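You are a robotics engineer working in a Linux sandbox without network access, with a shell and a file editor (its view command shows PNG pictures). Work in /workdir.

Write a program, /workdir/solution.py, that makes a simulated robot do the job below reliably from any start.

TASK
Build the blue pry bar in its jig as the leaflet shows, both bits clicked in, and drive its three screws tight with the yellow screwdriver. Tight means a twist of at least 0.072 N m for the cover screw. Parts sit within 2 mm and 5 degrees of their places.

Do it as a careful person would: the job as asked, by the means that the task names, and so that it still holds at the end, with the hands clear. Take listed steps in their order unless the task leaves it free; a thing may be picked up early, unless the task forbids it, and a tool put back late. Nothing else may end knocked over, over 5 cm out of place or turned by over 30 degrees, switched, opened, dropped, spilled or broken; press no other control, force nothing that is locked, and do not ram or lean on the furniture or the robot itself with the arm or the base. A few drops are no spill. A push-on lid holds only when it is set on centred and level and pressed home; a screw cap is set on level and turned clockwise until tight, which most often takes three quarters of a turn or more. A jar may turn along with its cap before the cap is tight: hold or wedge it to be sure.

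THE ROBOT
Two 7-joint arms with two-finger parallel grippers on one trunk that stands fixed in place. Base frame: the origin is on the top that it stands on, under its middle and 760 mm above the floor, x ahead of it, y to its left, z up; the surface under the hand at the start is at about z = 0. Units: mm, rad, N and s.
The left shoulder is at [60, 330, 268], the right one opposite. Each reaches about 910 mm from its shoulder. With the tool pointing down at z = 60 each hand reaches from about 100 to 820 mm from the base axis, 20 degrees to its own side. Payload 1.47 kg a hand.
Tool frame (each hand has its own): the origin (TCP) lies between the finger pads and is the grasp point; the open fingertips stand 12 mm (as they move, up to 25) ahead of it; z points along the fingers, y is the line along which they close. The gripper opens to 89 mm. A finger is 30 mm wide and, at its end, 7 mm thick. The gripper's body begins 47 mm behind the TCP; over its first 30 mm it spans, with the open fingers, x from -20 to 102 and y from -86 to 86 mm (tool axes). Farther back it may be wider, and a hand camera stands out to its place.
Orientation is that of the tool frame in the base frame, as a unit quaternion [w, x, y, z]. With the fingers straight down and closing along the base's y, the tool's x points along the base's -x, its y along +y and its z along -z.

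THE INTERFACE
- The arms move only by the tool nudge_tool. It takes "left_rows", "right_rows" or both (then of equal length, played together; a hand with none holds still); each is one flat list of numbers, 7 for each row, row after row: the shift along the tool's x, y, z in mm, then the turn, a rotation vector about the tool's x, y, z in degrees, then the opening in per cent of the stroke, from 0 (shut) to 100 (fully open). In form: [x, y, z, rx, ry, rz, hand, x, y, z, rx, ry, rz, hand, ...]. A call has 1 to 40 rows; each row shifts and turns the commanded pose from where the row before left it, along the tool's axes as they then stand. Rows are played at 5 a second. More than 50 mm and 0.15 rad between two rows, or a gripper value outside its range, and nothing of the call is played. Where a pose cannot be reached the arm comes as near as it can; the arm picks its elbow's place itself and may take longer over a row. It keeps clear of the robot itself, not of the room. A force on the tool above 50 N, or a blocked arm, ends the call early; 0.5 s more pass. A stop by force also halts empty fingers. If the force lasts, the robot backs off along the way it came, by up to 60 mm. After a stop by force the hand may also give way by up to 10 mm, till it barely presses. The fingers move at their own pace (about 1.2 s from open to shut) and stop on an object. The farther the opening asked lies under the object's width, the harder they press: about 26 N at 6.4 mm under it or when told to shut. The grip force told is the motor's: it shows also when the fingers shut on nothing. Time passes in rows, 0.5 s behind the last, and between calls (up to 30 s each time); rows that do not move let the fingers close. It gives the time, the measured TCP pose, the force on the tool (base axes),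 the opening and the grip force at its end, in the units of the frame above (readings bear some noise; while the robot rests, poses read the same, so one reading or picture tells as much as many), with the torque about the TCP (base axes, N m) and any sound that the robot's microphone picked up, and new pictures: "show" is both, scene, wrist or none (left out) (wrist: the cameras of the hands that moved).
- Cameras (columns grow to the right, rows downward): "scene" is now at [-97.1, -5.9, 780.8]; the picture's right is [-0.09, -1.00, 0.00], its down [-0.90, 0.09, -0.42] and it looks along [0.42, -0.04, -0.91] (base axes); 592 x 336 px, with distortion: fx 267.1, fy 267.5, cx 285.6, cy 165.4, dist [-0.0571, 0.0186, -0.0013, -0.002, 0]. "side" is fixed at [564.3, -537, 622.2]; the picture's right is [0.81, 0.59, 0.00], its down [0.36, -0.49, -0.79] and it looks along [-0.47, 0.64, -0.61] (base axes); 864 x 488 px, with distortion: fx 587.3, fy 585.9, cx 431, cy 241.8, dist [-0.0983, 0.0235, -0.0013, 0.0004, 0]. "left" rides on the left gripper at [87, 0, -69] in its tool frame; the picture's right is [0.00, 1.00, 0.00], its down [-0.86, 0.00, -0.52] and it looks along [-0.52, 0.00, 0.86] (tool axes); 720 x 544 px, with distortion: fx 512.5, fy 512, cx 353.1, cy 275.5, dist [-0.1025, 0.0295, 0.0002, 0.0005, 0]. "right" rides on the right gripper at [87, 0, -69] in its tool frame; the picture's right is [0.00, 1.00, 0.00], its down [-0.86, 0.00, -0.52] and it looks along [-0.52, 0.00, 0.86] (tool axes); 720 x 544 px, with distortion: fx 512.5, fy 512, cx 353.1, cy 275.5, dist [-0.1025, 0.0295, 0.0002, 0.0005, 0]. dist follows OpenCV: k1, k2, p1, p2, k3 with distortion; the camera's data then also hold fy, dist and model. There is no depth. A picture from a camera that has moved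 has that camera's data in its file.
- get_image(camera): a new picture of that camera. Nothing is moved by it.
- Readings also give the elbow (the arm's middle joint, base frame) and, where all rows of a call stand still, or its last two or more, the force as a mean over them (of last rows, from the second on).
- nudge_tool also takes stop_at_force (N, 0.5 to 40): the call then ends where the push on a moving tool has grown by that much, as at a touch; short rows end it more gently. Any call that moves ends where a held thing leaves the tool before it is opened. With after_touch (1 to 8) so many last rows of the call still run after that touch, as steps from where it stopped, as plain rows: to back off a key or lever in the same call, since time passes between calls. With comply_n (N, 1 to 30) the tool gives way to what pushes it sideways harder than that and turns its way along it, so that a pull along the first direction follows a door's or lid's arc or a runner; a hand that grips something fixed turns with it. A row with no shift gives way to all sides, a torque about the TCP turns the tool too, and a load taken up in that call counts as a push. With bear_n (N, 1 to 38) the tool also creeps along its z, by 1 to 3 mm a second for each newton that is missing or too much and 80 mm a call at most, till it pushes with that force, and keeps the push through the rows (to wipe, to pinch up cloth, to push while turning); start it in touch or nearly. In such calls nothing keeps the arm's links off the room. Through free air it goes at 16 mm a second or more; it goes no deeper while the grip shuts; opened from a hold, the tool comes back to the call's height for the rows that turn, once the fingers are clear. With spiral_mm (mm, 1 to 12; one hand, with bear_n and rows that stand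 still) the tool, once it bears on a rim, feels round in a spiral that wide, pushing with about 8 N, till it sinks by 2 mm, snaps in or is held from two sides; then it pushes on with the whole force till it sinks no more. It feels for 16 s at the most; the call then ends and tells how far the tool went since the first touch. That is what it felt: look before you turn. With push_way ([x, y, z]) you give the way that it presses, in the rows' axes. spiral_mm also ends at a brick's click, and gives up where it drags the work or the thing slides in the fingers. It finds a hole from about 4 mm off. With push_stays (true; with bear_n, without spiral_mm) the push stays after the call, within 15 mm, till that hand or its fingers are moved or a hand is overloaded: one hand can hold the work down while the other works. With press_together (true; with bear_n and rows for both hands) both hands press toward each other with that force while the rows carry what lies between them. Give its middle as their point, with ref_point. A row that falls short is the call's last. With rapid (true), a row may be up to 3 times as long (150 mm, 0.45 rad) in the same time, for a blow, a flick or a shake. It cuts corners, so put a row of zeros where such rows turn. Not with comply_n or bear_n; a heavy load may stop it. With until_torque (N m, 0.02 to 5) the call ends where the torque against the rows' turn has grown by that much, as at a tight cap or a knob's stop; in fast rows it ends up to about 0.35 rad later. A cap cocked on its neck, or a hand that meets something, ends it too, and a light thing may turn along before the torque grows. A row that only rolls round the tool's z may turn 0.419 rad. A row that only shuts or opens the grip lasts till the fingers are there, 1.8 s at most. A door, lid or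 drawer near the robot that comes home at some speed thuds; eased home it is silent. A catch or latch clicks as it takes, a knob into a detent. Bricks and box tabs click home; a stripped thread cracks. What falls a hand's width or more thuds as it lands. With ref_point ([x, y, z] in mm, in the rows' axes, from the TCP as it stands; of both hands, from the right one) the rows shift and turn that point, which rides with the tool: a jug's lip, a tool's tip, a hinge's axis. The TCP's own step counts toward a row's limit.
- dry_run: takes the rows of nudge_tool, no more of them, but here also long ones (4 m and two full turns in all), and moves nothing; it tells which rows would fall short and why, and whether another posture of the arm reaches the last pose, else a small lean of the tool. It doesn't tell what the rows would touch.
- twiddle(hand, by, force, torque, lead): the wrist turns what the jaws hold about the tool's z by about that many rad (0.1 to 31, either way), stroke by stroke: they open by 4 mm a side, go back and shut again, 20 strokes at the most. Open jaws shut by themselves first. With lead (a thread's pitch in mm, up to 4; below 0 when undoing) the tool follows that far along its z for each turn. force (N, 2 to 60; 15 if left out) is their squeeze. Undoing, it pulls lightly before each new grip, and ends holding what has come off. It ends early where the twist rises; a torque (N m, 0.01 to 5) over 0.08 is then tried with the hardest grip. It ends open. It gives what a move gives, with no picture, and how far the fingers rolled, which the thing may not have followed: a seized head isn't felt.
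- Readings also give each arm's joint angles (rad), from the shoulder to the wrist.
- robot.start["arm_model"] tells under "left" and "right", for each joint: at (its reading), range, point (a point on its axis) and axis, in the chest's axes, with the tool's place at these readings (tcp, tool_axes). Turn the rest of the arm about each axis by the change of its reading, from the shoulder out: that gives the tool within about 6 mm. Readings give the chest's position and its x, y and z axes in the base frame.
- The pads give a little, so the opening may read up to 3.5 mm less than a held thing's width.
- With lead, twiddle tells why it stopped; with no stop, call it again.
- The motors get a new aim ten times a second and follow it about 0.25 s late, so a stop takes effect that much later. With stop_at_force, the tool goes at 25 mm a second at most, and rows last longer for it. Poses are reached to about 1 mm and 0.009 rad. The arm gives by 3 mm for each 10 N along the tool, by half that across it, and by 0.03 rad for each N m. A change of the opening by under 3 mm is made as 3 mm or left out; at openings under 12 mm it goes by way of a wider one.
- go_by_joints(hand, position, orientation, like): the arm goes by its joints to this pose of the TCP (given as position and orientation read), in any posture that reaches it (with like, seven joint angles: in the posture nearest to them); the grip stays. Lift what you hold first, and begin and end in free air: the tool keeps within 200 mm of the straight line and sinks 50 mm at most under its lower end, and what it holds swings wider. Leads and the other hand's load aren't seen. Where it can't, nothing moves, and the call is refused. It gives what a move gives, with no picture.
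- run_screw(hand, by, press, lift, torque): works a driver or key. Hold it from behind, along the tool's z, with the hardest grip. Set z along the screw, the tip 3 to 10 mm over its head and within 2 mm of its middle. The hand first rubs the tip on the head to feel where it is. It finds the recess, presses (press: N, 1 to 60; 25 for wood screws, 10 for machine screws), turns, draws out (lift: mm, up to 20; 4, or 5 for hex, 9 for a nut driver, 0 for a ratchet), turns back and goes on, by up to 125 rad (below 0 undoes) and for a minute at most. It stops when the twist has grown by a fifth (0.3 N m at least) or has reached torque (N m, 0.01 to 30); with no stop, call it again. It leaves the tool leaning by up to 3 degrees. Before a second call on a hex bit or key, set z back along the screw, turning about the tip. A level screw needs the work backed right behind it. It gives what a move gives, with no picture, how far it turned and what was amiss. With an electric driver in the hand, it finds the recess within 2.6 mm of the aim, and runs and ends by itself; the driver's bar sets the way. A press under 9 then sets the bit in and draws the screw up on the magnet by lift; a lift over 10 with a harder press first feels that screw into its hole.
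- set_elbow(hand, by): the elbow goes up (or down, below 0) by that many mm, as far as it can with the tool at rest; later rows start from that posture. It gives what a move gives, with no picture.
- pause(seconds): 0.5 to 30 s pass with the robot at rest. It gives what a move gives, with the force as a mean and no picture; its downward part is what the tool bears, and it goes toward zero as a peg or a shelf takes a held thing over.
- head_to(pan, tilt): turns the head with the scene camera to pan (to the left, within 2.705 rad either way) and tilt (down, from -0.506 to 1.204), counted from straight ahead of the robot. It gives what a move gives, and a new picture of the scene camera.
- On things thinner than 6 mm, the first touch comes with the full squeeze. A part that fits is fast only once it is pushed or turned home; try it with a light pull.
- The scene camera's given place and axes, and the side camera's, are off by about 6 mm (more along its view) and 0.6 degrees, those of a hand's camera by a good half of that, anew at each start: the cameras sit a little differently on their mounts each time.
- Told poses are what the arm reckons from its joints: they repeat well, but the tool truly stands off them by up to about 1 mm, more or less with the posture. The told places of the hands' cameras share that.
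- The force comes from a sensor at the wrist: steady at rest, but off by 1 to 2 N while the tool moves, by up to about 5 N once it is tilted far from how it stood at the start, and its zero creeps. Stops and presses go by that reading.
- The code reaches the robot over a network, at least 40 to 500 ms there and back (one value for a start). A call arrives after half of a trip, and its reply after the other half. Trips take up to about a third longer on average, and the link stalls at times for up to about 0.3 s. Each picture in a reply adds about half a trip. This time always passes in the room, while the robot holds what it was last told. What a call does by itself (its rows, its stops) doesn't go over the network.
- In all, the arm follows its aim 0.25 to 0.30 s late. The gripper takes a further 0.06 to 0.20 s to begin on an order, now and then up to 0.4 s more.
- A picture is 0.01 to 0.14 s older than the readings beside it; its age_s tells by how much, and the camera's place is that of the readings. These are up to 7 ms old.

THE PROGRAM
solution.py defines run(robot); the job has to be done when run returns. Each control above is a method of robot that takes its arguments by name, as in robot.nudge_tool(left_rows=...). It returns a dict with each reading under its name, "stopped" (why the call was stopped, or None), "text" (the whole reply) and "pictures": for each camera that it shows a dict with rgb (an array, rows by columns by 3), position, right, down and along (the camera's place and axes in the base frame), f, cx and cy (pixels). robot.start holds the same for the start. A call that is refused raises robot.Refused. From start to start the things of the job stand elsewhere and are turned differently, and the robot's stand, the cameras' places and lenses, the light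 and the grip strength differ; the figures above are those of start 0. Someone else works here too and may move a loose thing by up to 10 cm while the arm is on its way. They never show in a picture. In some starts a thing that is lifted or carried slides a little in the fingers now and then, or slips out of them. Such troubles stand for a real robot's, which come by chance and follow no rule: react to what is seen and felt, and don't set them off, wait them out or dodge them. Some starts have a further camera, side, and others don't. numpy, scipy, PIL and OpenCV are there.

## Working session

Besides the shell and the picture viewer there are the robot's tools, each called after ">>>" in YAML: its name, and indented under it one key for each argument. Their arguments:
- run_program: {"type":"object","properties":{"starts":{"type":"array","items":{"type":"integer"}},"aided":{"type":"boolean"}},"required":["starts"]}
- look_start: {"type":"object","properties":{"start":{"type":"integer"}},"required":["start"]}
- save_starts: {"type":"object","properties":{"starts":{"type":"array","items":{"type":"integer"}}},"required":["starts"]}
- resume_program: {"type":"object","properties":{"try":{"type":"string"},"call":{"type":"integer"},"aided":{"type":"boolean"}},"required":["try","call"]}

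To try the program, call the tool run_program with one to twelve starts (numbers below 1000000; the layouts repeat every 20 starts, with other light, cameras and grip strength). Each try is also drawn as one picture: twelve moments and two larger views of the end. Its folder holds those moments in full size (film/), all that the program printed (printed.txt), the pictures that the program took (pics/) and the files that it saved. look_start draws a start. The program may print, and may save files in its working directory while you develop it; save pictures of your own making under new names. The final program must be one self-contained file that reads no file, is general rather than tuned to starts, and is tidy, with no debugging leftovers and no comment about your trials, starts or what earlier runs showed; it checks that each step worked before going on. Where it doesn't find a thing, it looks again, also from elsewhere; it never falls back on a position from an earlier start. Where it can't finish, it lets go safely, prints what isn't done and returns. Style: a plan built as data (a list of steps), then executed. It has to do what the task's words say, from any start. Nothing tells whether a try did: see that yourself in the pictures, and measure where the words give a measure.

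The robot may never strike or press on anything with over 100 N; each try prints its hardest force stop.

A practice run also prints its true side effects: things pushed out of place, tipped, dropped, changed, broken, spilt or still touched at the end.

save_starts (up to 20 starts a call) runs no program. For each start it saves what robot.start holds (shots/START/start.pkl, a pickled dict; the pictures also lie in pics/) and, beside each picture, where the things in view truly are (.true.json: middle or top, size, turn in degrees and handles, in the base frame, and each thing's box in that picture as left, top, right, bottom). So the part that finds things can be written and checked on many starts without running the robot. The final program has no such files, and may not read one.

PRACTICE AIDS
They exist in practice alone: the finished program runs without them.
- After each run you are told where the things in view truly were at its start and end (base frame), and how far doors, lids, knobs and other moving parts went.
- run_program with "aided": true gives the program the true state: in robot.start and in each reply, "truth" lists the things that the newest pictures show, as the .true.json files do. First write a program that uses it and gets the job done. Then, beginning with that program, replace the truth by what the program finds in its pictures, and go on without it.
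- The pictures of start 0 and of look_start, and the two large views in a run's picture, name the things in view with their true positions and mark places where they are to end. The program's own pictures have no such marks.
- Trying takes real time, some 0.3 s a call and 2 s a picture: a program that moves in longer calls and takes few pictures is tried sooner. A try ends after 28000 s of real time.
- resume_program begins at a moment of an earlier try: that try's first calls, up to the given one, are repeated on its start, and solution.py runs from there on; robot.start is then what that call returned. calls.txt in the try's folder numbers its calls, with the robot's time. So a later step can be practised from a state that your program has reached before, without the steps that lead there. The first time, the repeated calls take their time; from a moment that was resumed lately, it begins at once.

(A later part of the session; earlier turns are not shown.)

```bash
cd /workdir && cat dev/m_grasp.py dev/m_fallen.py
```

```text
# ---------------------------------------------------------------- gripping a thing that lies anyhow

Grip = namedtuple('Grip', 'thing tool width margin bite usual grounded')
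FINGER_RIM = np.array([(x, 0, 0) for x in steps(15, 1.5)] + [(x, 0, z) for x in (-15, 15) for z in np.arange(-30, 0, 1.5)])


def squared(shape, T, y):
    """The pose of a round thing, turned about its axis till its y is nearest to this direction."""
    axis, y = shape.middle[:3, 0], y @ T[:3, :3]
    return T @ pose(R=turn(shape.round * axis * bearing((y[1], np.cross((0, 1, 0), y) @ axis))))


@lru_cache
def hand_points(width, margin):
    """Points that the hand takes up as it shuts on this width, from so much wider; the origin is at the fingertips."""
    xs = np.linspace(-1, 1, 13) * (14 + margin / 3)
    profile = [(y, z) for z, thick in ((0, 7), (-8, 13.5), (-20, 13.5), (-36, 30)) for y in np.linspace(1.5, thick + margin / 1.5, 7)]
    return np.array([(x, side * (width / 2 + y), z) for x in xs for y, z in profile for side in (-1, 1)]
                    + [(x, y, -66) for x in range(-20, 105, 10) for y in range(-85, 86, 10)])


def between_pads(shape, T):
    """For the thing at T in the fingertips' frame: how deep the pads take it, and its least and greatest y there."""
    points = carry(T, shape.points)
    x, y, z = points[(abs(points[:, 0]) < 15) & ((points[:, 2] < 0) | (not shape.round))].T
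    if not len(x):
        return -np.inf, 0, 0
    deep = np.minimum(14.5 - abs(x), -1.5 - z)
    return min(deep[abs(y - side) < .25].max() for side in (y.min(), y.max())), y.min(), y.max()


def fingertip_poses(shape, T, part):
    """Where the fingertips might go, as (the thing's pose, theirs, whether the part is usually held so)."""
    M = T @ shape.middle
    yaws = bearing(M[:3, 0]) + np.arange(0, 360, 90 if abs(M[2, 0]) < .8 else 30)
    step = max(1, shape.length / 25)
    for yaw in yaws:
        S = squared(shape, T, pointing_down(yaw + 180)[:, 1])
        for lean in (-15, 0, 20, 40):
            for x in steps(15 + shape.length / 3, step):
                F = pose(M[:3, 3], pointing_down(yaw, lean)) @ pose((x, 0, 0))
                points = carry(inv(F) @ T, shape.points)
                zs = points[abs(points[:, 0]) < 15, 2]
                for z in {min(zs.min() + 7, zs.max() + 2), zs.max() + 2} if len(zs) else ():
                    yield S, F @ pose((0, 0, z)), False
        if part and S[2, 2] > .75 and (part.kind == 'screw' or yaw == yaws[0]):
            for x in np.arange(*part.span, step):
                for flip in (0, 180):
                    yield S, S @ pose((x, 0, part.hold[1]), pointing_down(flip)), True


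def grips(shape, T, part, ground):
    """Each way to grip the thing at T with the hand clear of the ground."""
    over = ground.clearance(carry(T, shape.points))
    T = raised(T, -over * (abs(over) < 1.5))
    for S, F, usual in fingertip_poses(shape, T, part):
        bite, low, high = between_pads(shape, inv(F) @ T)
        if bite < .3 or high - low > 62:
            continue
        F = F @ pose((0, (low + high) / 2, 0))
        for margin in (12, 6):
            back = np.r_[0:5:.5, 5:12, 12:30:3]
            blocked = ground.clearance(carry(F, hand_points(round(high - low), margin)) - back[:, None, None] * F[:3, 2]) < 0
            if blocked[-1]:
                continue
            back = back[back > back[blocked].max(initial=-1)][0]
            bite, first, last = between_pads(shape, raised(inv(F) @ T, back))
            if bite > .3 and last - first > high - low - 5:
                tool = F @ pose((0, 0, -max(0, back - 1) - finger_reach(last - first)))
                yield Grip(S, tool, last - first, margin, bite, usual, back > 0 and bite < 3)


def second_grasp(part, held, width):
    """The usual grasp, moved clear of the fingers that have the part on its side or upside down; else None."""
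    screw = part.kind == 'screw'
    if 'bit' in part.kind or angle(held[:3, 2], -UP) < (65 if screw else 100):
        return None
    x, _, z = carry(inv(held), FINGER_RIM + finger_reach(width) * UP).T
    xs, depth = np.arange(*part.span), part.hold[1] - 1.5 * screw
    clear = np.hypot((abs(x - xs[:, None]) - 15).clip(0), (depth - z).clip(0)).min(1) > (1.3 if screw else 4)
    if clear.any():
        return pose((min(xs[clear], key=lambda x: abs(x - part.hold[0])), 0, depth + finger_reach(part.width)), FLIP)


def strokes(shape, T, ground):
    """Each way for the shut fingers to push the thing toward open ground, as (worth, the tool's first pose, the push)."""
    points = carry(T, shape.points[:200])
    patch = offsets((21, 3), (21, 3), None, None, None, None)[:, :3] + points.mean(0)
    for way, length, (yaw, deep, wide) in product(range(0, 360, 15), (15, 30), ((0, 15, 7), (90, 7, 15))):
        frame, R = flat(*points.mean(0)[:2], 0, way), pointing_down(way + yaw)
        shifts = np.outer(np.linspace(0, length, 10), frame[:3, 0])[:, None]
        struck = (ground.clearance((points + shifts)[..., None, :]) < -2).any(0).mean()
        heights = ground.heights[tuple(ground.cells(patch + shifts[-1]))]
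        crowded = (heights > heights[len(patch) // 2] + 2).mean()
        x, y, z = carry(inv(frame), points).T
        for side in steps(shape.length / 2 + 8, 2 + shape.length / 12):
            ahead = abs(y - side) < wide - 2
            if ahead.any():
                start = carry(frame, (x[ahead].min() - deep - 3, side, 0))
                floor = .8 - ground.clearance(start + hand_points(0, 3) @ R.T + shifts).min()
                catch = z[ahead & (x < x[ahead].min() + 5)].max() - floor
                if catch > 1.8:
                    worth = 2 * min(catch, 5) + 5 * ahead.mean() - 20 * struck - 30 * crowded
                    yield worth, pose(start + (floor + finger_reach(0)) * UP, R), shifts[-1, 0]


# ---------------------------------------------------------------- finding a thing that lies anyhow

def loose(kind, middle, thickness=0, tilts=(90,), roll=6):
    """The thing's shape with the edges of its underside.

    middle is a frame in it whose x runs along it. On level ground that axis has one of the tilts to the vertical,
    and the thing is turned about it by a multiple of roll.
    """
    s = copy.deepcopy(SHAPES[kind])
    s.middle = pose(middle, rot('y', -90) if kind == 'screw' else None)
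    s.length, s.width = np.ptp(carry(inv(s.middle), s.corners), axis=0)[:2]
    s.round = not thickness
    s.rests = np.array([rot('y', tilt - 90) @ rot('x', a) @ s.middle[:3, :3].T for tilt in tilts for a in range(0, 360, roll)])
    s.ups = s.rests[:, 2]
    e = s.edges[(s.edges[:, 2] <= thickness) | (kind == 'clip')] * (1, 1, 1, 1, 1, 1, 1, 1, -1, 1, 1, -1, 1)
    e[:, 2] -= thickness if kind == 'clip' else e[:, 2]
    if s.round:
        s.spots = [(colour, np.unique(spots * abs(s.middle[:3, 0]), axis=0)) for colour, spots in s.spots]
    else:
        s.edges = np.vstack([s.edges, e[(kind != 'core') | (abs(e[:, 0] - 25) > 30) | (abs(e[:, 1]) > 10)]])
    if kind == 'core':
        s.spots = s.spots[::-1]
    if kind == 'screw':
        s.spots = [(colour, np.outer((2, 5, 8, 12, 14.5), UP)) for colour in ('new', 'grey')]
    s.points = s.edges[np.random.default_rng(0).permutation(len(s.edges))[:700], :3]
    return s


LOOSE = {'back plate': loose('back plate', (0, 0, 2), 4, roll=45), 'core': loose('core', (8, 0, 3), 6, roll=90),
         'cover plate': loose('cover plate', (0, 0, 1.5), 3, roll=90), 'clip': loose('clip', (8, 0, 3), 1.2, (82, 90, 98), 90),
         'red bit': loose('red bit', (-2, 0, 0), 0, (0, 90)), 'green bit': loose('green bit', (-2, 0, 0), 0, (0, 90)),
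         'screw': loose('screw', (0, 0, 9), 0, (0, 79.5, 180)), 'screwdriver': loose('screwdriver', (60, 0, 0), 0, (92.5,))}


class Ground:
    """The height of some (shape, pose) over each square mm of the bench, which ends at x = limit.

    taken are points at which no loose thing can have its middle.
    """

    CORNER = np.array([0, -700])

    def __init__(self, things, limit, taken=()):
        self.heights, self.limit, self.taken = np.zeros((600, 1300), np.float32), limit, taken
        for shape, T in things:
            (x0, y0), (x1, y1) = self.cells(np.percentile(carry(T, shape.corners), (0, 100), axis=0)).T
            patch = self.heights[x0:x1 + 1, y0:y1 + 1]
            xy = np.moveaxis(np.mgrid[x0:x1 + 1, y0:y1 + 1], 0, -1) + self.CORNER
            for planes in shape.solids:
                planes = planes @ inv(T)
                rise = np.where(abs(planes[:, 2]) < 1e-6, 1e-6, planes[:, 2])
                z = -(xy @ planes[:, :2].T + planes[:, 3]) / rise
                top = z[..., rise > 0].min(-1)
                np.maximum(patch, top * (top > z[..., rise < 0].max(-1)), out=patch)
        self.lowest, self.highest = (f(self.heights, np.ones((7, 7), np.uint8)) for f in (cv2.erode, cv2.dilate))

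    def cells(self, points):
        return np.moveaxis(np.rint(points[..., :2] - self.CORNER).astype(int).clip(0, (599, 1299)), -1, 0)

    def clearance(self, points, heights=None):
        """How far the lowest of these points stands over the ground."""
        return (points[..., 2] - (self.heights if heights is None else heights)[tuple(self.cells(points))]).min(-1)

    def bears(self, shape, R, p):
        """How well the shape rests on the ground in these poses, neither sunk into it, afloat nor about to topple."""
        points = shape.points[:50] @ R.transpose(0, 2, 1) + p[:, None]
        off = self.clearance(points, self.highest).clip(0) - self.clearance(points, self.lowest).clip(None, 0)
        steady = np.exp(-(np.degrees(np.arccos((R[:, 2] @ shape.ups.T).max(1).clip(-1, 1))) / 8) ** 2)
        cells = tuple(self.cells(points))
        propped = .4 + .3 * ramp((self.highest[cells] - self.lowest[cells]).max(1), 1, 4)
        touching = .4 + .6 * np.exp(-(off / (2.5 + shape.length / 10)) ** 2)
        middles = p + R @ shape.middle[:3, 3]
        free = np.all([middles[:, 0] < self.limit, *(norm(middles - point) > 6 for point in self.taken)], 0)
        return touching * (propped + (1 - propped) * steady) * free


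def favour_new(view, earlier, colour):
    """Makes this colour count mainly where the picture differs from an earlier one that was taken from the same place."""
    ground = carry(view.camera, offsets((.5, .1), (.4, .1), None, None, None, None)[:, :3] + UP) - view.camera[:3, 3]
    ground = view.camera[:3, 3] + ground * (10 - view.camera[2, 3]) / ground[:, 2:]
    warp = cv2.findHomography(earlier.project(ground), view.project(ground))[0]
    then = cv2.warpPerspective(earlier.smooth, warp, view.rgb.shape[1::-1], borderMode=cv2.BORDER_REPLICATE)
    now, then = (np.sqrt(cv2.GaussianBlur(image, (0, 0), .8) + 10) for image in (view.smooth, then))
    then *= np.median(now / then, (0, 1))
    beyond = np.maximum(now - cv2.dilate(then, None), cv2.erode(then, None) - now).clip(0)
    changed = cv2.dilate(ramp(norm(beyond), .5, 1.5), None)
    view.cache[colour] = changed.clip(.1) if colour == 'new' else changed.clip(.35) * view.colour_map(colour)


def at_pixels(image, view, points):
    uv = np.rint(view.project(points)).astype(int).clip(0, view.size - 1)
    return image[uv[..., 1], uv[..., 0]]


def voted(views, score, centres, batch=1000):
    """For each of these points, the mean of score(view, indices) over the pictures that show it."""
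    total, count = np.zeros((2, len(centres)))
    for view in views:
        for first in range(0, len(centres), batch):
            seen = first + at_pixels(view.open_pixels(), view, centres[first:first + batch]).nonzero()[0]
            if len(seen):
                total[seen] += np.sqrt(score(view, seen).clip(0))
                count[seen] += 1
    return (total / (count + .25)) ** 2


def colour_votes(views, shape, R, p):
    def score(view, k):
        shares = []
        for name, spots in shape.spots:
            points = spots[::1 + len(spots) // 9] @ R[k].transpose(0, 2, 1) + p[k, None]
            has = at_pixels(view.colour_map(name.split()[-1]), view, points).mean(1)
            if name in ('red', 'green') and not shape.round:
                has[R[k, 2, 2] < 0] = .6
            shares.append(1 - has if name.startswith('not') else has)
        names = [name for name, _ in shape.spots]
        return np.sqrt(np.min([has for name, has in zip(names, shares) if name == names[0]], 0) * agreement(shares, names))
    return voted(views, score, p + R @ shape.middle[:3, 3], 5000)


def edge_votes(views, shape, R, p, blur):
    edges = shape.edges[np.random.default_rng(0).permutation(len(shape.edges))[:400]]
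    middles = p + R @ shape.middle[:3, 3]
    middle = np.median(middles, 0)

    def score(view, k):
        eye = np.einsum('kji,kj->ki', R[k], view.camera[:3, 3] - p[k])
        a, b = (eye @ n.T >= (edges[:, :3] * n).sum(1) for n in (edges[:, 6:9], edges[:, 9:12]))
        i, j = ((a != b) | (a & b & (edges[:, 12] > 0))).nonzero()
        points, tangents = np.einsum('nij,nkj->kni', R[k[i]], edges[j, :6].reshape(-1, 2, 3))
        uv = view.project(p[k[i]] + points)
        way = facing((view.project(p[k[i]] + points + .1 * tangents) - uv)[:, ::-1] * (-1, 1))
        u, v = np.rint(uv).astype(int).clip(0, view.size - 1).T
        pixel = norm(view.camera[:3, 3] - middle) / view.focus[0]
        maps = view.edge_maps(int(np.clip(round(blur / pixel), 1, 6)))
        value = maps[way, v, u] / 255 - maps[(way + 4) % 8, v, u] / 510
        return np.bincount(i, value, len(k)) / (np.bincount(i, minlength=len(k)) + 3)
    return voted(views, score, middles)


def evolve(views, shape, R, p, ground):
    """Scores these poses, varies the best of each kind and scores again, ever more finely; gives (score, pose)."""
    rng, (along, middle) = np.random.default_rng(0), shape.middle[:3, [0, 3]].T
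    swing = 115 / np.where(abs(along) > .5, shape.width, shape.length)
    for blur in np.sqrt(shape.length / 16) * np.array([1.3, 1.1, .9, .7, .6, .5, .4, .3]):
        order = np.argsort(-edge_votes(views, shape, R, p, blur) * colour_votes(views, shape, R, p) * ground.bears(shape, R, p))
        kinds = np.c_[3 * (p + R @ middle) / shape.length, 1.5 * R @ along, R[:, 2, 2] * (not shape.round)]
        counts, best = {}, []
        for k in order[:6000]:
            key = tuple(np.rint(kinds[k]))
            counts[key] = counts.get(key, 0) + 1
            if counts[key] <= 8 and len(best) < 250:
                best.append((counts[key], k))
        leaders = [pose(p[k], R[k]) for count, k in best if count == 1]
        R, p = (a[[k for _, k in best]].repeat(16, 0) for a in (R, p))
        noise = rng.normal(0, blur, (len(p), 6)) * (rng.random((len(p), 6)) < .6)
        noise[::4] = 0
        noise[::4, :3] = R[::4] @ along * rng.normal(0, shape.length / 12, (len(p) // 4, 1))
        noise[::16] = 0
        varied = R @ turn(noise[:, 3:] * swing)
        R, p = varied, p + 1.3 * noise[:, :3] + (R - varied) @ middle
    flips = [] if shape.round else [shape.middle @ pose(R=rot(axis, 180)) @ inv(shape.middle) for axis in 'xyz']
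    leaders = leaders[:14] + [T @ flip for T in leaders[:2] for flip in flips]
    leaders += [steadied(shape, T) for T in leaders[:3] + leaders[14:]]
    return sorted((fitted(views, shape, T, np.r_[2, 2, 2, swing.clip(0, 2)], ground) for T in leaders), key=lambda f: -f[0])


def steadied(shape, T):
    """T turned about the thing's middle into the nearest of the ways in which it rests on level ground."""
    up, middle = shape.ups[(shape.ups @ T[2, :3]).argmax()], shape.middle[:3, 3]
    return T @ pose(middle, turn(unit(np.cross(up, T[2, :3])) * angle(up, T[2, :3]))) @ pose(-middle)


def fitted(views, shape, T, sigma, ground):
    """The pose near T that fits those of the pictures that show it, with its score."""
    views = [view for view in views if view.sees(carry(T, shape.middle[None, :3, 3]))[0]]
    T = refine(views, shape, T, sigma, reaches=(3, 2, 2))[0] if views else T
    R, p = T[None, :3, :3], T[None, :3, 3]
    share = voted(views, lambda view, _: np.array([shown([view], shape, T, within=1.2)]), p + R @ shape.middle[:3, 3])
    return float((share * colour_votes(views, shape, R, p) * ground.bears(shape, R, p))[0]), T


def rummage(views, shape, area, ground, count=150000):
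    """Poses of any tilt that the thing may have in these pictures, as (score, pose), the best first."""
    rng, (colour, spots) = np.random.default_rng(0), shape.spots[0]
    cells = np.stack(np.meshgrid(np.arange(*area[:2], 2.), np.arange(*area[2:], 2.), np.arange(2, 56, 3.)), -1).reshape(-1, 3)
    cells = cells[abs(ground.clearance(cells[:, None], ground.lowest) - 18) < 22]
    likely = voted(views, lambda view, k: at_pixels(view.colour_map(colour), view, cells[k]), cells, 20000) ** 5 + 1e-12
    angles = rng.uniform(0, 360, count), rng.normal(0, 1200 / shape.length, count), rng.uniform(0, 360, count)
    R = Rotation.from_euler('xyz', np.transpose(angles), degrees=True).as_matrix() @ shape.middle[:3, :3].T
    R[::2] = turn(np.outer(angles[2][::2], UP)) @ rng.choice(shape.rests, count // 2)
    p = cells[rng.choice(len(cells), count, p=likely / likely.sum())] + rng.uniform(-1, 1, (count, 3))
    p -= np.einsum('kij,kj->ki', R, spots[rng.integers(len(spots), size=count)])
    scores = [colour_votes(views, shape, *some) * ground.bears(shape, *some) for some in zip(np.split(R, 10), np.split(p, 10))]
    best = np.argsort(-np.concatenate(scores))[:count // 5]
    return evolve(views, shape, R[best], p[best], ground)
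```

```bash
cd /workdir && cat dev/m_vision.py dev/m_find.py
```

```text
# ---------------------------------------------------------------- fitting shapes to pictures

def moved(T, x):
    """T shifted by x[:3] and turned by x[3:], both along its own axes."""
    return T @ pose(x[:3], turn(x[3:6]))


def pick(image, uv):
    """The image's values at these pixel places."""
    grid = uv.reshape(-1, uv.shape[-2], 2).astype(np.float32)
    rows = [cv2.remap(image, g[..., 0], g[..., 1], cv2.INTER_LINEAR) for g in np.array_split(grid, 1 + len(grid) // 30000)]
    return np.concatenate(rows).reshape(uv.shape[:-1] + image.shape[2:])


class View:
    """One picture of a hand's camera, with the poses of the camera and of the tool."""

    def __init__(self, picture, tool, gap, mount, tint):
        self.rgb, self.tool, self.gap, self.tint = picture['rgb'], tool, gap, tint
        self.camera = tool @ mount
        self.focus = np.array([picture['f'], picture.get('fy', picture['f'])], float)
        self.centre = np.array([picture['cx'], picture['cy']], float)
        self.dist = np.array(picture.get('dist', np.zeros(5)), float)
        self.size = np.array(self.rgb.shape[1::-1])
        self.smooth = cv2.GaussianBlur(self.rgb.astype(np.float32), (0, 0), .7)
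        self.blinds = [(fingers(gap), tool)]
        self.cache = {}

    def project(self, points, camera=None):
        q = carry(inv(self.camera if camera is None else camera), points)
        x, y = (np.clip(q[..., i] / np.maximum(q[..., 2], 1e-3), -1.5, 1.5) for i in (0, 1))
        k1, k2, p1, p2, k3 = self.dist
        r = x * x + y * y
        g = 1 + r * (k1 + r * (k2 + r * k3))
        bent = np.stack([x * g + 2 * p1 * x * y + p2 * (r + 2 * x * x), y * g + p1 * (r + 2 * y * y) + 2 * p2 * x * y], -1)
        return bent * self.focus + self.centre

    def sees(self, points, others=(), slack=.35):
        """Which points lie in the picture with neither a finger nor one of the other (shape, pose) before them."""
        uv = self.project(points)
        seen = ((uv > 4) & (uv < self.size - 5)).all(-1)
        for shape, T in [*self.blinds, *others]:
            start, eye = carry(inv(T), points), carry(inv(T), self.camera[:3, 3])
            for planes in shape.solids:
                height = start @ planes[:, :3].T + planes[:, 3]
                rate = eye @ planes[:, :3].T + planes[:, 3] - height
                cross = -(height + slack) / np.where(abs(rate) < 1e-9, 1e-9, rate)
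                enter = np.where(rate <= -1e-9, cross, 0).max(1).clip(0)
                leave = np.where(rate > -1e-9, cross, 1).min(1)
                seen &= leave <= enter
        return seen

    def edges(self, shape, T, others=()):
        """The points and tangents, in the shape's frame, of the edges that show when it stands at T."""
        e = shape.edges
        sight = unit(carry(inv(T), self.camera[:3, 3]) - e[:, :3])
        a, b = (sight * e[:, 6:9]).sum(1) > 0, (sight * e[:, 9:12]).sum(1) > 0
        e = e[((a != b) | (a & b & (e[:, 12] > 0))) & (abs((sight * e[:, 3:6]).sum(1)) < .97)]
        if len(e):
            e = e[self.sees(carry(T, e[:, :3]), [(shape, T), *others])]
        return e[:, :3], e[:, 3:6]

    def normals(self, T, points, tangents):
        uv = self.project(carry(T, points))
        along = unit(self.project(carry(T, points + .1 * tangents)) - uv)
        return uv, np.c_[-along[:, 1], along[:, 0]]

    def seek(self, uv, normals, reach):
        """How far along each normal the picture's nearest strong edge lies, and how strong it is."""
        s = steps(reach + 1, .5)
        line = uv[:, None] + normals[:, None] * s[None, :, None]
        across = np.c_[normals[:, 1], -normals[:, 0]][:, None]
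        profile = sum(pick(self.smooth, line + k * across) for k in (-1, 0, 1)) / 3
        slope = norm(profile[:, 2:] - profile[:, :-2]) / np.sqrt(profile[:, 1:-1].mean(2) + 20) * 11
        peak = (slope[:, 1:-1] >= slope[:, :-2]) & (slope[:, 1:-1] > slope[:, 2:])
        worth = peak * np.sqrt(slope[:, 1:-1]) * np.exp(-.6 * (s[2:-2] / reach) ** 2)
        i, n = worth.argmax(1) + 1, np.arange(len(uv))
        a, b, c = slope[n, i - 1], slope[n, i], slope[n, i + 1]
        return s[i + 1] + (.25 * (a - c) / np.minimum(a - 2 * b + c, -1e-6)).clip(-.5, .5), b * peak.any(1)

    def edge_maps(self, spread):
        """For eight ways that an edge may face, how clearly there is one within so many pixels (0 to 255)."""
        if spread not in self.cache:
            self.cache[spread] = edge_maps(self.smooth, spread)
        return self.cache[spread]

    def colour_map(self, colour):
        if colour not in self.cache:
            maps = colours(self.smooth, self.tint)
            self.cache = {'new': maps['grey'], **maps, **self.cache}
        return self.cache[colour]

    def open_pixels(self):
        """Where no finger is in the way."""
        if 'open' not in self.cache:
            mask = np.pad(np.ones(self.size[::-1] - 8, np.uint8), 4)
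            for shape, T in self.blinds:
                for side in (-1, 1):
                    corners = shape.corners[shape.corners[:, 1] * side > 0]
                    corners = np.c_[corners[:, :2], corners[:, 2].clip(-45)]
                    cv2.fillConvexPoly(mask, cv2.convexHull(self.project(carry(T, corners)).astype(np.int32)), 0)
            self.cache['open'] = mask
        return self.cache['open']

    def search(self, shape, T, offsets, spread, others=()):
        """Of the poses that these offsets make of T, the one whose edges match best, and its score."""
        points, tangents = self.edges(shape, T, others)
        if len(points) < 8:
            return T, 0.
        keep = np.unique(np.linspace(0, len(points) - 1, 160).astype(int))
        points, tangents = points[keep], tangents[keep]
        way = facing(self.normals(T, points, tangents)[1])
        offsets = np.array(offsets, float)
        shifted = np.einsum('kij,nj->kni', turn(offsets[:, 3:]), points) + offsets[:, None, :3]
        uv = np.rint(self.project(carry(T, shifted))).astype(int).clip(0, self.size - 1)
        score = self.edge_maps(spread)[way, uv[..., 1], uv[..., 0]].mean(1) / 255
        return moved(T, offsets[score.argmax()]), float(score.max())


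def facing(normals):
    return np.rint(np.arctan2(normals[:, 1], normals[:, 0]) / np.pi * 8).astype(int) % 8


def edge_maps(image, spread):
    gx, gy = (cv2.Sobel(image, cv2.CV_32F, *d, scale=1 / 8) for d in ((1, 0), (0, 1)))
    gain = 121 / (image.mean(2) + 20)
    xx, xy, yy = ((a * b).sum(2) * gain for a, b in ((gx, gx), (gx, gy), (gy, gy)))
    strength = np.sqrt(xx + yy) + 1e-6
    crest = (strength / cv2.dilate(strength, np.ones((3, 3), np.uint8))) ** 2
    level = strength ** 2 / (strength ** 2 + 9 ** 2) * crest
    maps = []
    for a in np.arange(8) * np.pi / 8:
        agree = ((xx - yy) * np.cos(2 * a) + 2 * xy * np.sin(2 * a)) / strength ** 2
        m = (level * agree.clip(0) ** 2).astype(np.float32)
        if spread:
            disc = cv2.getStructuringElement(cv2.MORPH_ELLIPSE, (2 * spread + 1,) * 2)
            m = cv2.GaussianBlur(cv2.dilate(m, disc), (0, 0), .5 * spread)
        maps.append(np.uint8(255 * m))
    return np.array(maps)


def offsets(*ranges):
    """All combinations of (reach, step) along x, y, z and about x, y, z; None stands for no change."""
    axes = [steps(*r) if r else [0.] for r in ranges]
    return np.stack(np.meshgrid(*axes, indexing='ij'), -1).reshape(-1, 6)


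def solve(residuals, x, sigma, width, rounds=4):
    """Robust Gauss-Newton with a prior of zero mean and these standard deviations on x."""
    for _ in range(rounds):
        r = residuals(x)
        J = np.array([(residuals(x + 1e-3 * d) - r) / 1e-3 for d in np.eye(len(x))]).T
        w = 1 / (1 + (r / width) ** 2) ** 2 / (3 * width) ** 2
        H = J.T @ (J * w[:, None]) + np.diag(sigma ** -2.)
        x = x - np.linalg.solve(H, J.T @ (w * r) + x / sigma ** 2)
    return x


def matches(view, shape, T, reach, others=()):
    """Edge points of the shape at T with the places and normals of the picture's edges next to them."""
    points, tangents = view.edges(shape, T, others)
    if not len(points):
        return points, np.zeros((0, 2)), np.zeros((0, 2)), np.zeros(0)
    uv, normals = view.normals(T, points, tangents)
    away, strength = view.seek(uv, normals, reach)
    found = strength > 7
    return points[found], (uv + normals * away[:, None])[found], normals[found], np.where(found, away, np.inf)


def shown(views, shape, T, others=(), within=1.):
    """The share of the shape's edges that these pictures show at T, to within so many pixels."""
    aways = [matches(view, shape, T, 2, others)[3] for view in views]
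    return float(np.mean([(abs(away) < within).sum() / (len(away) + 5) for away in aways]))


def refine(views, shape, T, sigma, others=(), reaches=(4, 3, 2, 2), start=None):
    """The pose near T that fits the pictures best, and the share of its edges that the last one shows there."""
    x = np.zeros(6)
    if start is not None:
        D = inv(T) @ start
        x = np.r_[D[:3, 3], turn_of(D[:3, :3])]
    for reach in reaches:
        found = [(view, *matches(view, shape, moved(T, x), reach, others)[:3]) for view in views]
        if len(found[-1][1]) < 8:
            return T, 0.

        def residuals(x):
            at = moved(T, x)
            return np.concatenate([((view.project(carry(at, points)) - uv) * normals).sum(1)
                                   for view, points, uv, normals in found])
        x = solve(residuals, x, np.array(sigma, float), max(.7, reach / 2.5))
    return moved(T, x), shown(views[-1:], shape, moved(T, x), others)


def calibrate(views):
    """The camera's true pose on its hand, from the outline of the open fingers, and how well that was seen."""
    view = copy.copy(views[0])
    view.smooth, view.cache, view.blinds = np.max([v.smooth for v in views], 0), {}, []
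    outline = fingers(view.gap)
    outline.solids = []
    T = view.search(outline, view.tool, offsets(*[(12, 1.2)] * 3, None, None, None), 4)[0]
    T, share = refine([view], outline, T, (5, 5, 5, .2, .2, .2), reaches=(6, 4, 3, 2, 2))
    return inv(T) @ view.camera, share


# ---------------------------------------------------------------- finding things

def ramp(v, low, high):
    return ((v - low) / (high - low)).clip(0, 1)


def hues(rgb, tint):
    """Red over green, yellow over blue, and how much yellower than halfway from wood to brass the pixels are."""
    r, g, b = np.moveaxis(np.log(rgb + 4), -1, 0)
    rosy, warm = r - g - tint[0], (r + g) / 2 - b - tint[1]
    return rosy, warm, .36 * np.tanh(warm / .92) - rosy


def tint_of(views):
    """The camera's colour cast, from pictures of the dark bench with the wooden board on it."""
    rgb = np.vstack([v.smooth[:340:3, ::3].reshape(-1, 3) for v in views])
    tint = np.median(hues(rgb, (.1, .2))[:2], 1)
    rosy, warm, brassy = hues(rgb, tint)
    wood = (warm > .4) & (abs(brassy + .05) < .13) & (rgb.max(1) > 100)
    if wood.sum() > 300:
        tint[0] -= np.median(brassy[wood]) + .05
    return tint


def colours(rgb, tint):
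    """For each colour's name, how well these pixels show it (0 to 1)."""
    rosy, warm, brassy = hues(rgb, tint)
    lit = ramp(rgb.max(-1), 30, 55)
    return {'blue': lit * ramp(-warm, .15, .35) * ramp(-rosy, .08, .22),
            'red': lit * ramp(rosy - .5 * warm, .1, .25) * ramp(rosy, .1, .25),
            'green': lit * ramp(-rosy, .06, .16) * ramp(warm, -.2, -.05),
            'yellow': lit * ramp(warm, .35, .6) * ramp(brassy, .03, .08) * ramp(rosy, -.17, -.07),
            'gold': lit * ramp(warm, .15, .35) * ramp(brassy, -.035, .015) * ramp(rosy, -.15, -.05),
            'wood': lit * ramp(warm, .25, .45) * ramp(-brassy, -.04, 0) * ramp(brassy, -.25, -.17),
            'grey': ramp(rgb.max(-1), 50, 85) * ramp(-abs(warm), -.45, -.25) * ramp(-abs(rosy), -.25, -.15)}


def agreement(shares, names):
    """One score from the shares of each group of spots that show their colour."""
    weights = np.array([.4 if name.startswith('not') else 1. for name in names])
    return np.exp(np.tensordot(weights / weights.sum(), np.log(.1 + .9 * np.array(shares)), 1))


def colour_score(view, shape, T, others=()):
    shares = []
    for name, spots in shape.spots:
        points = carry(T, spots)
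        has = colours(pick(view.smooth, view.project(points)[None])[0], view.tint)[name.split()[-1]]
        shares.append(np.where(view.sees(points, others), 1 - has if name.startswith('not') else has, .5).mean())
    return float(agreement(shares, [name for name, _ in shape.spots]))


def plan_view(view, area, z, grain):
    """The picture as seen from straight above on the level z: places, pixels, and which of them are in view."""
    x0, x1, y0, y1 = area
    places = np.stack(np.broadcast_arrays(np.arange(x0, x1, grain)[:, None], np.arange(y0, y1, grain), z), -1)
    coarse = places[::4, ::4]
    seen = view.sees(coarse.reshape(-1, 3)).reshape(coarse.shape[:2]).repeat(4, 0).repeat(4, 1)
    return places, pick(view.smooth, view.project(places)), seen[:places.shape[0], :places.shape[1]]


def distinct(ranked, count, gap, twist=25):
    """The first so many of these (score, pose) that are not near a better one."""
    kept = []
    for score, T in ranked:
        if all(norm((T - K)[:2, 3]) > gap or angle(T[:3, 0], K[:3, 0]) > twist for _, K in kept):
            kept.append((score, T))
            if len(kept) == count:
                break
    return kept


def by_colour(view, shape, area, level, count):
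    """Level poses at which the shape's colours and outline match the picture best."""
    names, spots = zip(*shape.spots)
    reach = norm(np.vstack(spots)[:, :2]).max()
    grain, anchor = (1. if reach > 40 else .5), spots[0][len(spots[0]) // 2]
    places, rgb, seen = plan_view(view, area, level + anchor[2], grain)
    maps, rim = colours(rgb, view.tint), int(2.2 * reach / grain) + 20
    stride = 3 if names[0] == 'blue' else 2
    seeds = np.argwhere((maps[names[0]] * seen)[::stride, ::stride] > .4) * stride
    maps = {name: np.pad(np.where(seen, maps[name.split()[-1]], .5), rim, constant_values=.5) for name in set(names)}
    yaws = np.arange(0, 360, np.degrees(2.5 * grain / reach))

    def cells(seeds, points, yaw):
        return tuple((seeds[:, None] + rim + np.rint(((points - anchor) @ rot('z', yaw).T)[:, :2] / grain).astype(int)).T)
    scores = np.zeros((len(yaws), len(seeds)))
    for i, yaw in enumerate(yaws):
        shares = [maps[name][cells(seeds, points, yaw)].mean(0) for name, points in shape.spots]
        scores[i] = agreement([1 - has if name.startswith('not') else has for name, has in zip(names, shares)], names)
    outline = shape.edges[(abs(shape.edges[:, 2] - anchor[2]) < 3) & (abs(shape.edges[:, 5]) < .3)]
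    outline = outline[::1 + len(outline) // 80]
    edges = np.pad(np.where(seen, edge_maps(rgb, 2) / np.float32(255), .3), ((0, 0), (rim, rim), (rim, rim)), constant_values=.3)
    scores *= scores > .45
    for i, yaw in enumerate(yaws):
        likely = scores[i].nonzero()[0]
        ways = facing((outline[:, 3:6] @ rot('z', yaw).T)[:, :2] * (1, -1))
        scores[i, likely] *= .3 + edges[(ways[:, None], *cells(seeds[likely], outline[:, :3], yaw))].mean(0)
    best = zip(*np.unravel_index(np.argsort(-scores, None)[:1500], scores.shape))
    return distinct(((scores[i, j], flat(*places[tuple(seeds[j])], yaws[i]) @ pose(-anchor)) for i, j in best if scores[i, j]), count, 6)


def settle(view, shape, T, others=(), slack=4., depth=8.):
    """Fits the shape to the picture from a rough pose; gives a score and the pose."""
    centre = shape.corners.mean(0)
    reach = norm(shape.corners - centre).max()
    sight = view.camera[:3, 3] - carry(T, centre)
    pixel = norm(sight) / view.focus[0]
    spread = int(np.clip(round(slack / pixel / 3), 1, 4))
    step = 1.3 * spread * pixel
    swing = np.degrees(step / reach)
    grid = offsets((slack, step), (slack, step), None, None, None, (min(3 * swing, 12), swing))
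    stride = step * norm(sight) / reach
    tries = [view.search(shape, pose(unit(sight) * d) @ T, grid, spread, others)
             for d in (steps(depth, stride) if depth > stride / 2 else [0])]
    start = max(tries, key=lambda t: t[1])[0]
    T, share = refine([view], shape, start, (5, 5, 3, 1.5, 1.5, 5), others, (spread + 2, 3, 2, 2))
    return share * colour_score(view, shape, T, others), T


def adjusted(views, shape, T):
    """The level pose near T that these close pictures show, or T if they show too little of the shape."""
    start = views[-1].search(shape, T, offsets((4, .7), (4, .7), None, None, None, None), 2)[0]
    near, share = refine(views, shape, T, (2, 2, .5, .05, .05, .5), start=start)
    return near if share > .35 else T


def find_shape(view, shape, area, levels, others=()):
    """Poses that the shape may have in the picture, as (score, pose), the best first."""
    rough = [T for z in levels for _, T in by_colour(view, shape, area, z, 5)]
    return distinct(sorted((settle(view, shape, T, others) for T in rough), key=lambda t: -t[0]), 4, 6)


def find_heads(view, area, levels):
    """Bright, grey discs of the size of a screw's head, as (score, pose) with the head at each of these levels."""
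    eye, z = view.camera[:3, 3], np.median(levels)
    grain = max(.3, .6 * (eye[2] - z) / view.focus[0])
    places, rgb, seen = plan_view(view, area, z, grain)
    light = np.log(rgb[..., 2] + 15)
    grey = colours(rgb, view.tint)['grey'].astype(np.float32)
    inner, outer = (cv2.blur(light, (int(width / grain) | 1,) * 2) for width in (6, 13))
    seeds = np.argwhere(seen & (inner > outer + .02))
    if not len(seeds):
        return []

    def ring(image, radius):
        a = np.arange(16) * np.pi / 8
        return pick(image, seeds[:, None, ::-1] + radius / grain * np.c_[np.cos(a), np.sin(a)]).T
    rim, ground = np.maximum(ring(light, 3.1), ring(light, 3.7)), np.minimum(ring(light, 4.7), ring(light, 5.3))
    step = (rim - ground).mean(0)
    even = ramp(step / (rim.std(0) + .02), 1, 7) * ramp(step / (rim.std(0) + ground.std(0) + .03), .5, 3.5)
    recess = ramp(rim.mean(0) - np.sort(ring(light, 1.9), 0)[:5].mean(0), -.12, .1)
    score = np.zeros_like(light)
    score[tuple(seeds.T)] = np.sqrt(even) * recess * ring(grey, 3.2).mean(0)
    peaks = np.argwhere((score == cv2.dilate(score, np.ones((11, 11), np.uint8))) & (score > .15))
    peaks = peaks[np.argsort(-score[tuple(peaks.T)])[:14]]
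    return [(float(score[i, j]), pose(eye + (places[i, j] - eye) * (level - eye[2]) / (z - eye[2]) - 16 * UP))
            for i, j in peaks for level in levels]


def find_board(views, area):
    """The wooden board's score and pose, from where its colour ends."""
    plans = [plan_view(view, area, 8, 3.) for view in views]
    wood = np.max([colours(rgb, view.tint)['wood'] * seen for view, (_, rgb, seen) in zip(views, plans)], 0)
    grid, yaws = offsets((165, 3), (165, 3), None, None, None, None)[:, :3], range(0, 180, 3)
    outside = [(abs(grid @ rot('z', yaw))[:, :2] - (115, 85)).max(1).reshape(111, 111) for yaw in yaws]
    scores = np.array([cv2.filter2D(wood, -1, np.float32((d < 0) * (d > -15)) - .5 * ((d > 0) & (d < 15))) for d in outside])
    k, i, j = np.unravel_index(scores.argmax(), scores.shape)
    T = flat(*plans[0][0][i, j, :2], 0, yaws[k])
    view = min(views, key=lambda view: norm(view.project(T[:3, 3]) - view.centre))
    return max((settle(view, SHAPES['board'], T @ flat(0, 0, 0, a), slack=6, depth=0) for a in (0, 180)), key=lambda f: f[0])


def bare_bench(views, area):
    """A function that gives how far a point lies from any broad patch that is brighter than the bench in all pictures."""
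    plans = [plan_view(view, area, 8, 2.) for view in views]
    light = np.min([np.where(seen, rgb.max(2), 255) for _, rgb, seen in plans], 0)
    taken = cv2.morphologyEx(np.uint8(light > 1.8 * np.percentile(light, 30)), cv2.MORPH_OPEN, np.ones((5, 5), np.uint8))
    distance = 2 * cv2.distanceTransform(1 - taken, cv2.DIST_L2, 3)
    return lambda p: distance[tuple(np.clip((p[:2] - area[::2]) // 2, 0, np.array(taken.shape) - 1).astype(int))]


def find_leaflet(views):
    """The x at which the bright leaflet rises behind the work."""
    plans = [plan_view(view, (270, 460, -190, 30), 0, 2.) for view in views]
    light = np.min([np.where(seen, rgb.mean(2), 255) for _, rgb, seen in plans], 0)
    level = np.log(np.percentile(light, 10, axis=1) + 10)
    rise = level[4:] - level[:-4]
    return float(plans[0][0][3 + np.argmax(rise > .65 * rise.max()), 0, 0])


def band_shift(view, colour, T):
    """How far along its axis a bit lies from T, by its coloured band; and how plainly that shows."""
    xs = steps(14, .1)
    points = carry(T, [[(x - 3.05, y, 3.2) for x in xs] for y in steps(1.4, .7)])
    r, g, b = np.log(pick(view.smooth, view.project(points)).mean(0) + 6).T
    hue = r - g if colour == 'red' else g - (r + b) / 2
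    plain = np.convolve(hue, np.r_[[-1 / 50] * 25, [1 / 53] * 53, [-1 / 50] * 25], 'valid')
    return float(xs[51 + plain.argmax()]), float(plain.max())


def colour_middle(view, colour, T, reach, ys):
    """Where along the x of T the middle of a patch of this colour lies."""
    xs = steps(reach, .1)
    points = carry(T, [[(x, y, 0) for x in xs] for y in ys])
    has = colours(pick(view.smooth, view.project(points)), view.tint)[colour].sum(0)
    return float(has @ xs / (has.sum() + 1e-6))
```

```bash
cd /workdir && cat dev/logwrap.py dev/sum.sh dev/resume.sh dev/short.sh dev/edit.py; ls; ls runs 2>/dev/null | tail -30
```

```text
# ---- dev logging
import pickle as _pk, base64 as _b64, time as _time
RESUME = None
SKIP = ()
class _Log:
    def __init__(s, robot):
        s._r = robot; s.start = robot.start; s.Refused = robot.Refused; s.n = 0; s.f = open('replies.txt', 'w')
    def __getattr__(s, name):
        fn = getattr(s._r, name)
        def call(**kw):
            s.n += 1
            brief = {k: (v if 'rows' not in k else '%d rows, last %s' % (len(v) // 7, np.round(v[-7:], 1).tolist())) for k, v in kw.items()}
            s.f.write('#%d %s %s\n' % (s.n, name, brief))
            try:
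                r = fn(**kw)
            except s.Refused as e:
                s.f.write('REFUSED %s\n' % e); s.f.flush(); raise
            s.f.write(r['text'] + '\n'); s.f.flush()
            for l in r['text'].split('\n'):
                if 'heard' in l: dbg('HEARD', l)
            if r.get('pictures'):
                d = dict(r); d['pictures'] = {c: dict(p, rgb=cv2.imencode('.png', p['rgb'])[1]) for c, p in r['pictures'].items()}
                d['mounts'] = {h.name: h.mount for h in _HANDS}; d['tints'] = {h.name: h.tint for h in _HANDS}
                d['state'] = _state(_JOB[0]) if _JOB else None
                _pk.dump(d, open('v%03d.pkl' % s.n, 'wb'))
            if 'truth' in r: s.truth = r['truth'] or s.truth
            return r
        return call
_HANDS = []; _JOB = []
_DBG = open('dbg.txt', 'w')
def dbg(*items):
    def text(v):
        if isinstance(v, np.ndarray) and v.shape == (4, 4):
            return '[%s|%s]' % (' '.join('%.1f' % x for x in v[:3, 3]), ' '.join('%.1f' % x for x in Rotation.from_matrix(v[:3, :3]).as_euler('xyz', degrees=True)))
        if isinstance(v, np.ndarray): return str(v.round(1).tolist())
        return '%.2f' % v if isinstance(v, float) else str(v)
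    print('#%d' % LOG.n, *map(text, items), file=_DBG, flush=True)


def _state(job):
    d = {k: v for k, v in vars(job).items() if k not in ('left', 'right', 'robot', 'hand', 'surveyed', 'tried', 'earlier')}
    return dict(job=d, hand=job.hand and job.hand.name,
                hands={h.name: {k: v for k, v in vars(h).items() if k not in ('robot', 'reply')} for h in (job.left, job.right)})
_init0 = Hand.__init__
def _init(self, *a):
    _init0(self, *a); _HANDS.append(self)
Hand.__init__ = _init
_carry0 = carry_out
_STEP = [0]
def carry_out(job, *step):
    k = _STEP[0]; _STEP[0] += 1
    _JOB[:] = [job]
    if RESUME:
        st = _pk.loads(_b64.b64decode(RESUME))
        if k < st['step']: return None
        if k == st['step']:
            vars(job).update(st['job']); LOG.n = st['call']
            for h in (job.left, job.right): vars(h).update(st['hands'][h.name])
            job.hand = st['hand'] and getattr(job, st['hand'])
    if k in SKIP: return None
    _pk.dump(dict(_state(job), step=k, call=LOG.n), open('state%02d.pkl' % k, 'wb'))
    dbg('== step', k, step[1:] or step[0].__name__, 'cpu %.0f' % _time.process_time())
    return _carry0(job, *step)
_run0 = run
def run(robot):
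    r = _Log(robot); r.truth = robot.start.get('truth')
    globals()['LOG'] = r
    try:
        _run0(r)
    except Exception as e:
        import traceback
        dbg(traceback.format_exc()); print('CRASH', repr(e)[:200])
#!/bin/bash
# usage: sum.sh RUNPREFIX -> troubles per step for each start
for d in /workdir/runs/$1_*; do
  echo "$(basename $d) calls=$(tail -1 $d/dbg.txt | cut -d' ' -f1) t=$(grep -o 'time_s: [0-9]*' $d/replies.txt | tail -1 | cut -d' ' -f2) last=$(grep '== step' $d/dbg.txt | tail -1 | cut -d' ' -f4)"
  awk '/== step/{s=$4} /TROUBLE|Error|rror:/{if(s!=p){printf "%s  [%s]", (p==""?"":"\n"), s; p=s}; $2=""; printf " %s;", substr($0,1,'${2:-60}')} END{if(p!="")print ""}' $d/dbg.txt | sed 's/  */ /g; s/ the / /g'
done
#!/bin/bash
# usage: resume.sh RUNDIR STEP [skip steps, comma separated] [extra file] -> builds solution.py that resumes there; prints the call number
/workdir/dev/build.sh -l m_job.py $4
python3 - "$1" "$2" "$3" <<'P'
import sys,pickle,base64
f='/workdir/runs/%s/state%02d.pkl'%(sys.argv[1],int(sys.argv[2])); b=open(f,'rb').read()
s=open('/workdir/solution.py').read().replace('RESUME = None','RESUME = %r'%base64.b64encode(b).decode()).replace('SKIP = ()','SKIP = [%s]'%sys.argv[3])
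open('/workdir/solution.py','w').write(s); print('call',pickle.loads(b)['call'])
P
#!/bin/bash
# usage: short.sh RUN [from-pattern]
sed -e 's/stopped in row \([0-9]*\) ([a-z]* hand): the force on the tool changed by as much as was asked; the commanded pose now lies on the row.s line, as far along as the tool got/STOP\1/' -e 's/-0\.0\b/0/g' -e 's/\b0\.0\b/0/g' /workdir/runs/$1/dbg.txt | sed -n "/${2:-.}/,\$p" | cut -c1-${3:-170}
def sub(f, a, b, many=False):
    f='/workdir/dev/'+f; s=open(f).read(); assert s.count(a)>=1, (f,a); assert many or s.count(a)==1,(f,a,s.count(a)); open(f,'w').write(s.replace(a,b))
def between(f, a, b, new):
    f='/workdir/dev/'+f; s=open(f).read(); i=s.index(a); j=s.index(b,i+1) if b else len(s); open(f,'w').write(s[:i]+new+s[j:])
bak
dev
pics
runs
shots
solution.py
start0
030_start6
031_start13
032_start120
032_start121
032_start122
032_start123
032_start124
032_start125
032_start126
032_start127
032_start128
032_start129
032_start130
032_start131
033_start132
033_start133
033_start134
033_start135
033_start136
033_start137
036_start113
037_start402
037_start404
037_start410
037_start412
037_start414
037_start415
037_start418
037_start419
038_start410
```

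```bash
cd /workdir && grep -h -o "[^.]*out of reach[^$]*" runs/037_*/replies.txt | cut -c1-420 | sort | uniq -c | sort -rn | head -8; echo; grep -h "slide\|slid\|shift" runs/037_*/dbg.txt | grep -v shifted | cut -c1-150 | head -60
```

```text
     13 left hand out of reach, approached as far as the arm can: row 1 (row 1: the arm would meet the other arm; short by 6.0 mm and 0.0 rad)
      8 left hand out of reach, approached as far as the arm can: row 1 (row 1: the arm would meet the other arm; short by 30.0 mm and 0.0 rad)
      1 left hand out of reach, approached as far as the arm can: row 31 (row 31: the arm would meet the other arm; short by 8.0 mm and 0.14 rad)
      1 left hand out of reach, approached as far as the arm can: row 2 (row 2: the arm would meet the other arm; short by 15.0 mm and 0.0 rad)
      1 left hand out of reach, approached as far as the arm can: row 13 (row 13: the arm would meet the other arm; short by 17.0 mm and 0.087 rad)
      1 left hand out of reach, approached as far as the arm can: row 10 (row 10: the arm would meet the other arm; short by 16.0 mm and 0.122 rad)

#18 shift [36.0, 28.0, 0.0]
#23 slide left [-6.7 0.0 28.5|180.0 -20.0 0.0] 25.72
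#29   slid 5.08 [-5.3, -1.0, -3.0] 66.10 None
#579 == step 20 slide_jig_back cpu 125
#587 slide left [-6.7 0.0 28.5|180.0 -20.0 0.0] 62.79
#593   slid 36.17 [-1.8, -1.1, -0.1] 66.10 stopped in row 6 (left hand): the force on the tool changed by as much as was asked; the commanded pose now
#604 slide left [-6.7 0.0 28.5|180.0 -20.0 0.0] 53.67
#610   slid 14.46 [0.1, -3.7, -0.2] 66.10 stopped in row 13 (left hand): the force on the tool changed by as much as was asked; the commanded pose now
#17 shift None
#36 shift [52.0, 4.0, 0.0]
#36 slide right [-56.7 0.0 28.5|180.0 -20.0 0.0] 28.38
#42   slid 2.03 [-3.4, 0.0, -11.3] 65.90 None
#366 == step 20 slide_jig_back cpu 86
#374 slide left [-56.7 0.0 28.5|180.0 -20.0 0.0] 42.25
#380   slid 5.72 [4.9, 3.6, -3.8] 65.90 None
#17 shift None
#32 shift None
#51 shift [60.0, 0.0, 0.0]
#51 slide right [98.7 -0.0 28.5|180.0 -20.0 180.0] 19.76
#57   slid 2.72 [-5.7, -0.4, -8.1] 66.40 None
#61 shift [16.0, 0.0, 0.0]
#67 slide left [50.0 0.0 24.5|180.0 0.0 180.0] 41.32
#73   slid 7.45 [-8.8, 3.2, 1.8] 65.90 None
#288 shift [12.0, 0.0, 0.0]
#288 slide left [0.0 0.0 24.5|180.0 0.0 180.0] 17.63
#294   slid 10.45 [-8.0, 0.7, -4.4] 65.90 None
#305 shift [12.0, 0.0, 0.0]
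#305 slide left [0.0 0.0 24.5|180.0 0.0 180.0] 20.04
#311   slid 9.51 [-8.8, 3.4, -1.8] 65.90 None
#420 == step 16 slide_jig_back cpu 220
#18 shift None
#37 shift [48.0, 12.0, 0.0]
#42 slide left [-50.0 0.0 24.5|180.0 0.0 0.0] 19.27
#48   slid 6.40 [-3.8, 2.2, -4.4] 66.00 None
#420 == step 20 slide_jig_back cpu 79
#428 slide left [-56.7 0.0 28.5|180.0 -20.0 0.0] 63.98
#434   slid 10.31 [7.5, 5.0, -3.9] 66.00 None
#519 == step 18 slide_jig_back cpu 463
#18 shift [40.0, 40.0, 0.0]
#18 slide right [-56.7 0.0 28.5|180.0 -20.0 0.0] 27.05
#24   slid 2.26 [-3.1, -2.5, -9.3] 66.10 None
#451 == step 20 slide_jig_back cpu 78
#454 slide left [-56.7 0.0 28.5|180.0 -20.0 0.0] 69.88
#460   slid 44.08 [-0.8, -5.9, -1.6] 66.10 stopped in row 8 (left hand): the force on the tool changed by as much as was asked; the commanded pose now
#471 slide left [-56.7 0.0 28.5|180.0 -20.0 0.0] 66.63
#477   slid 32.01 [-2.6, 1.3, 0.3] 66.10 stopped in row 9 (left hand): the force on the tool changed by as much as was asked; the commanded pose now l
#416 == step 18 slide_jig_back cpu 247
#405 == step 20 slide_jig_back cpu 96
```

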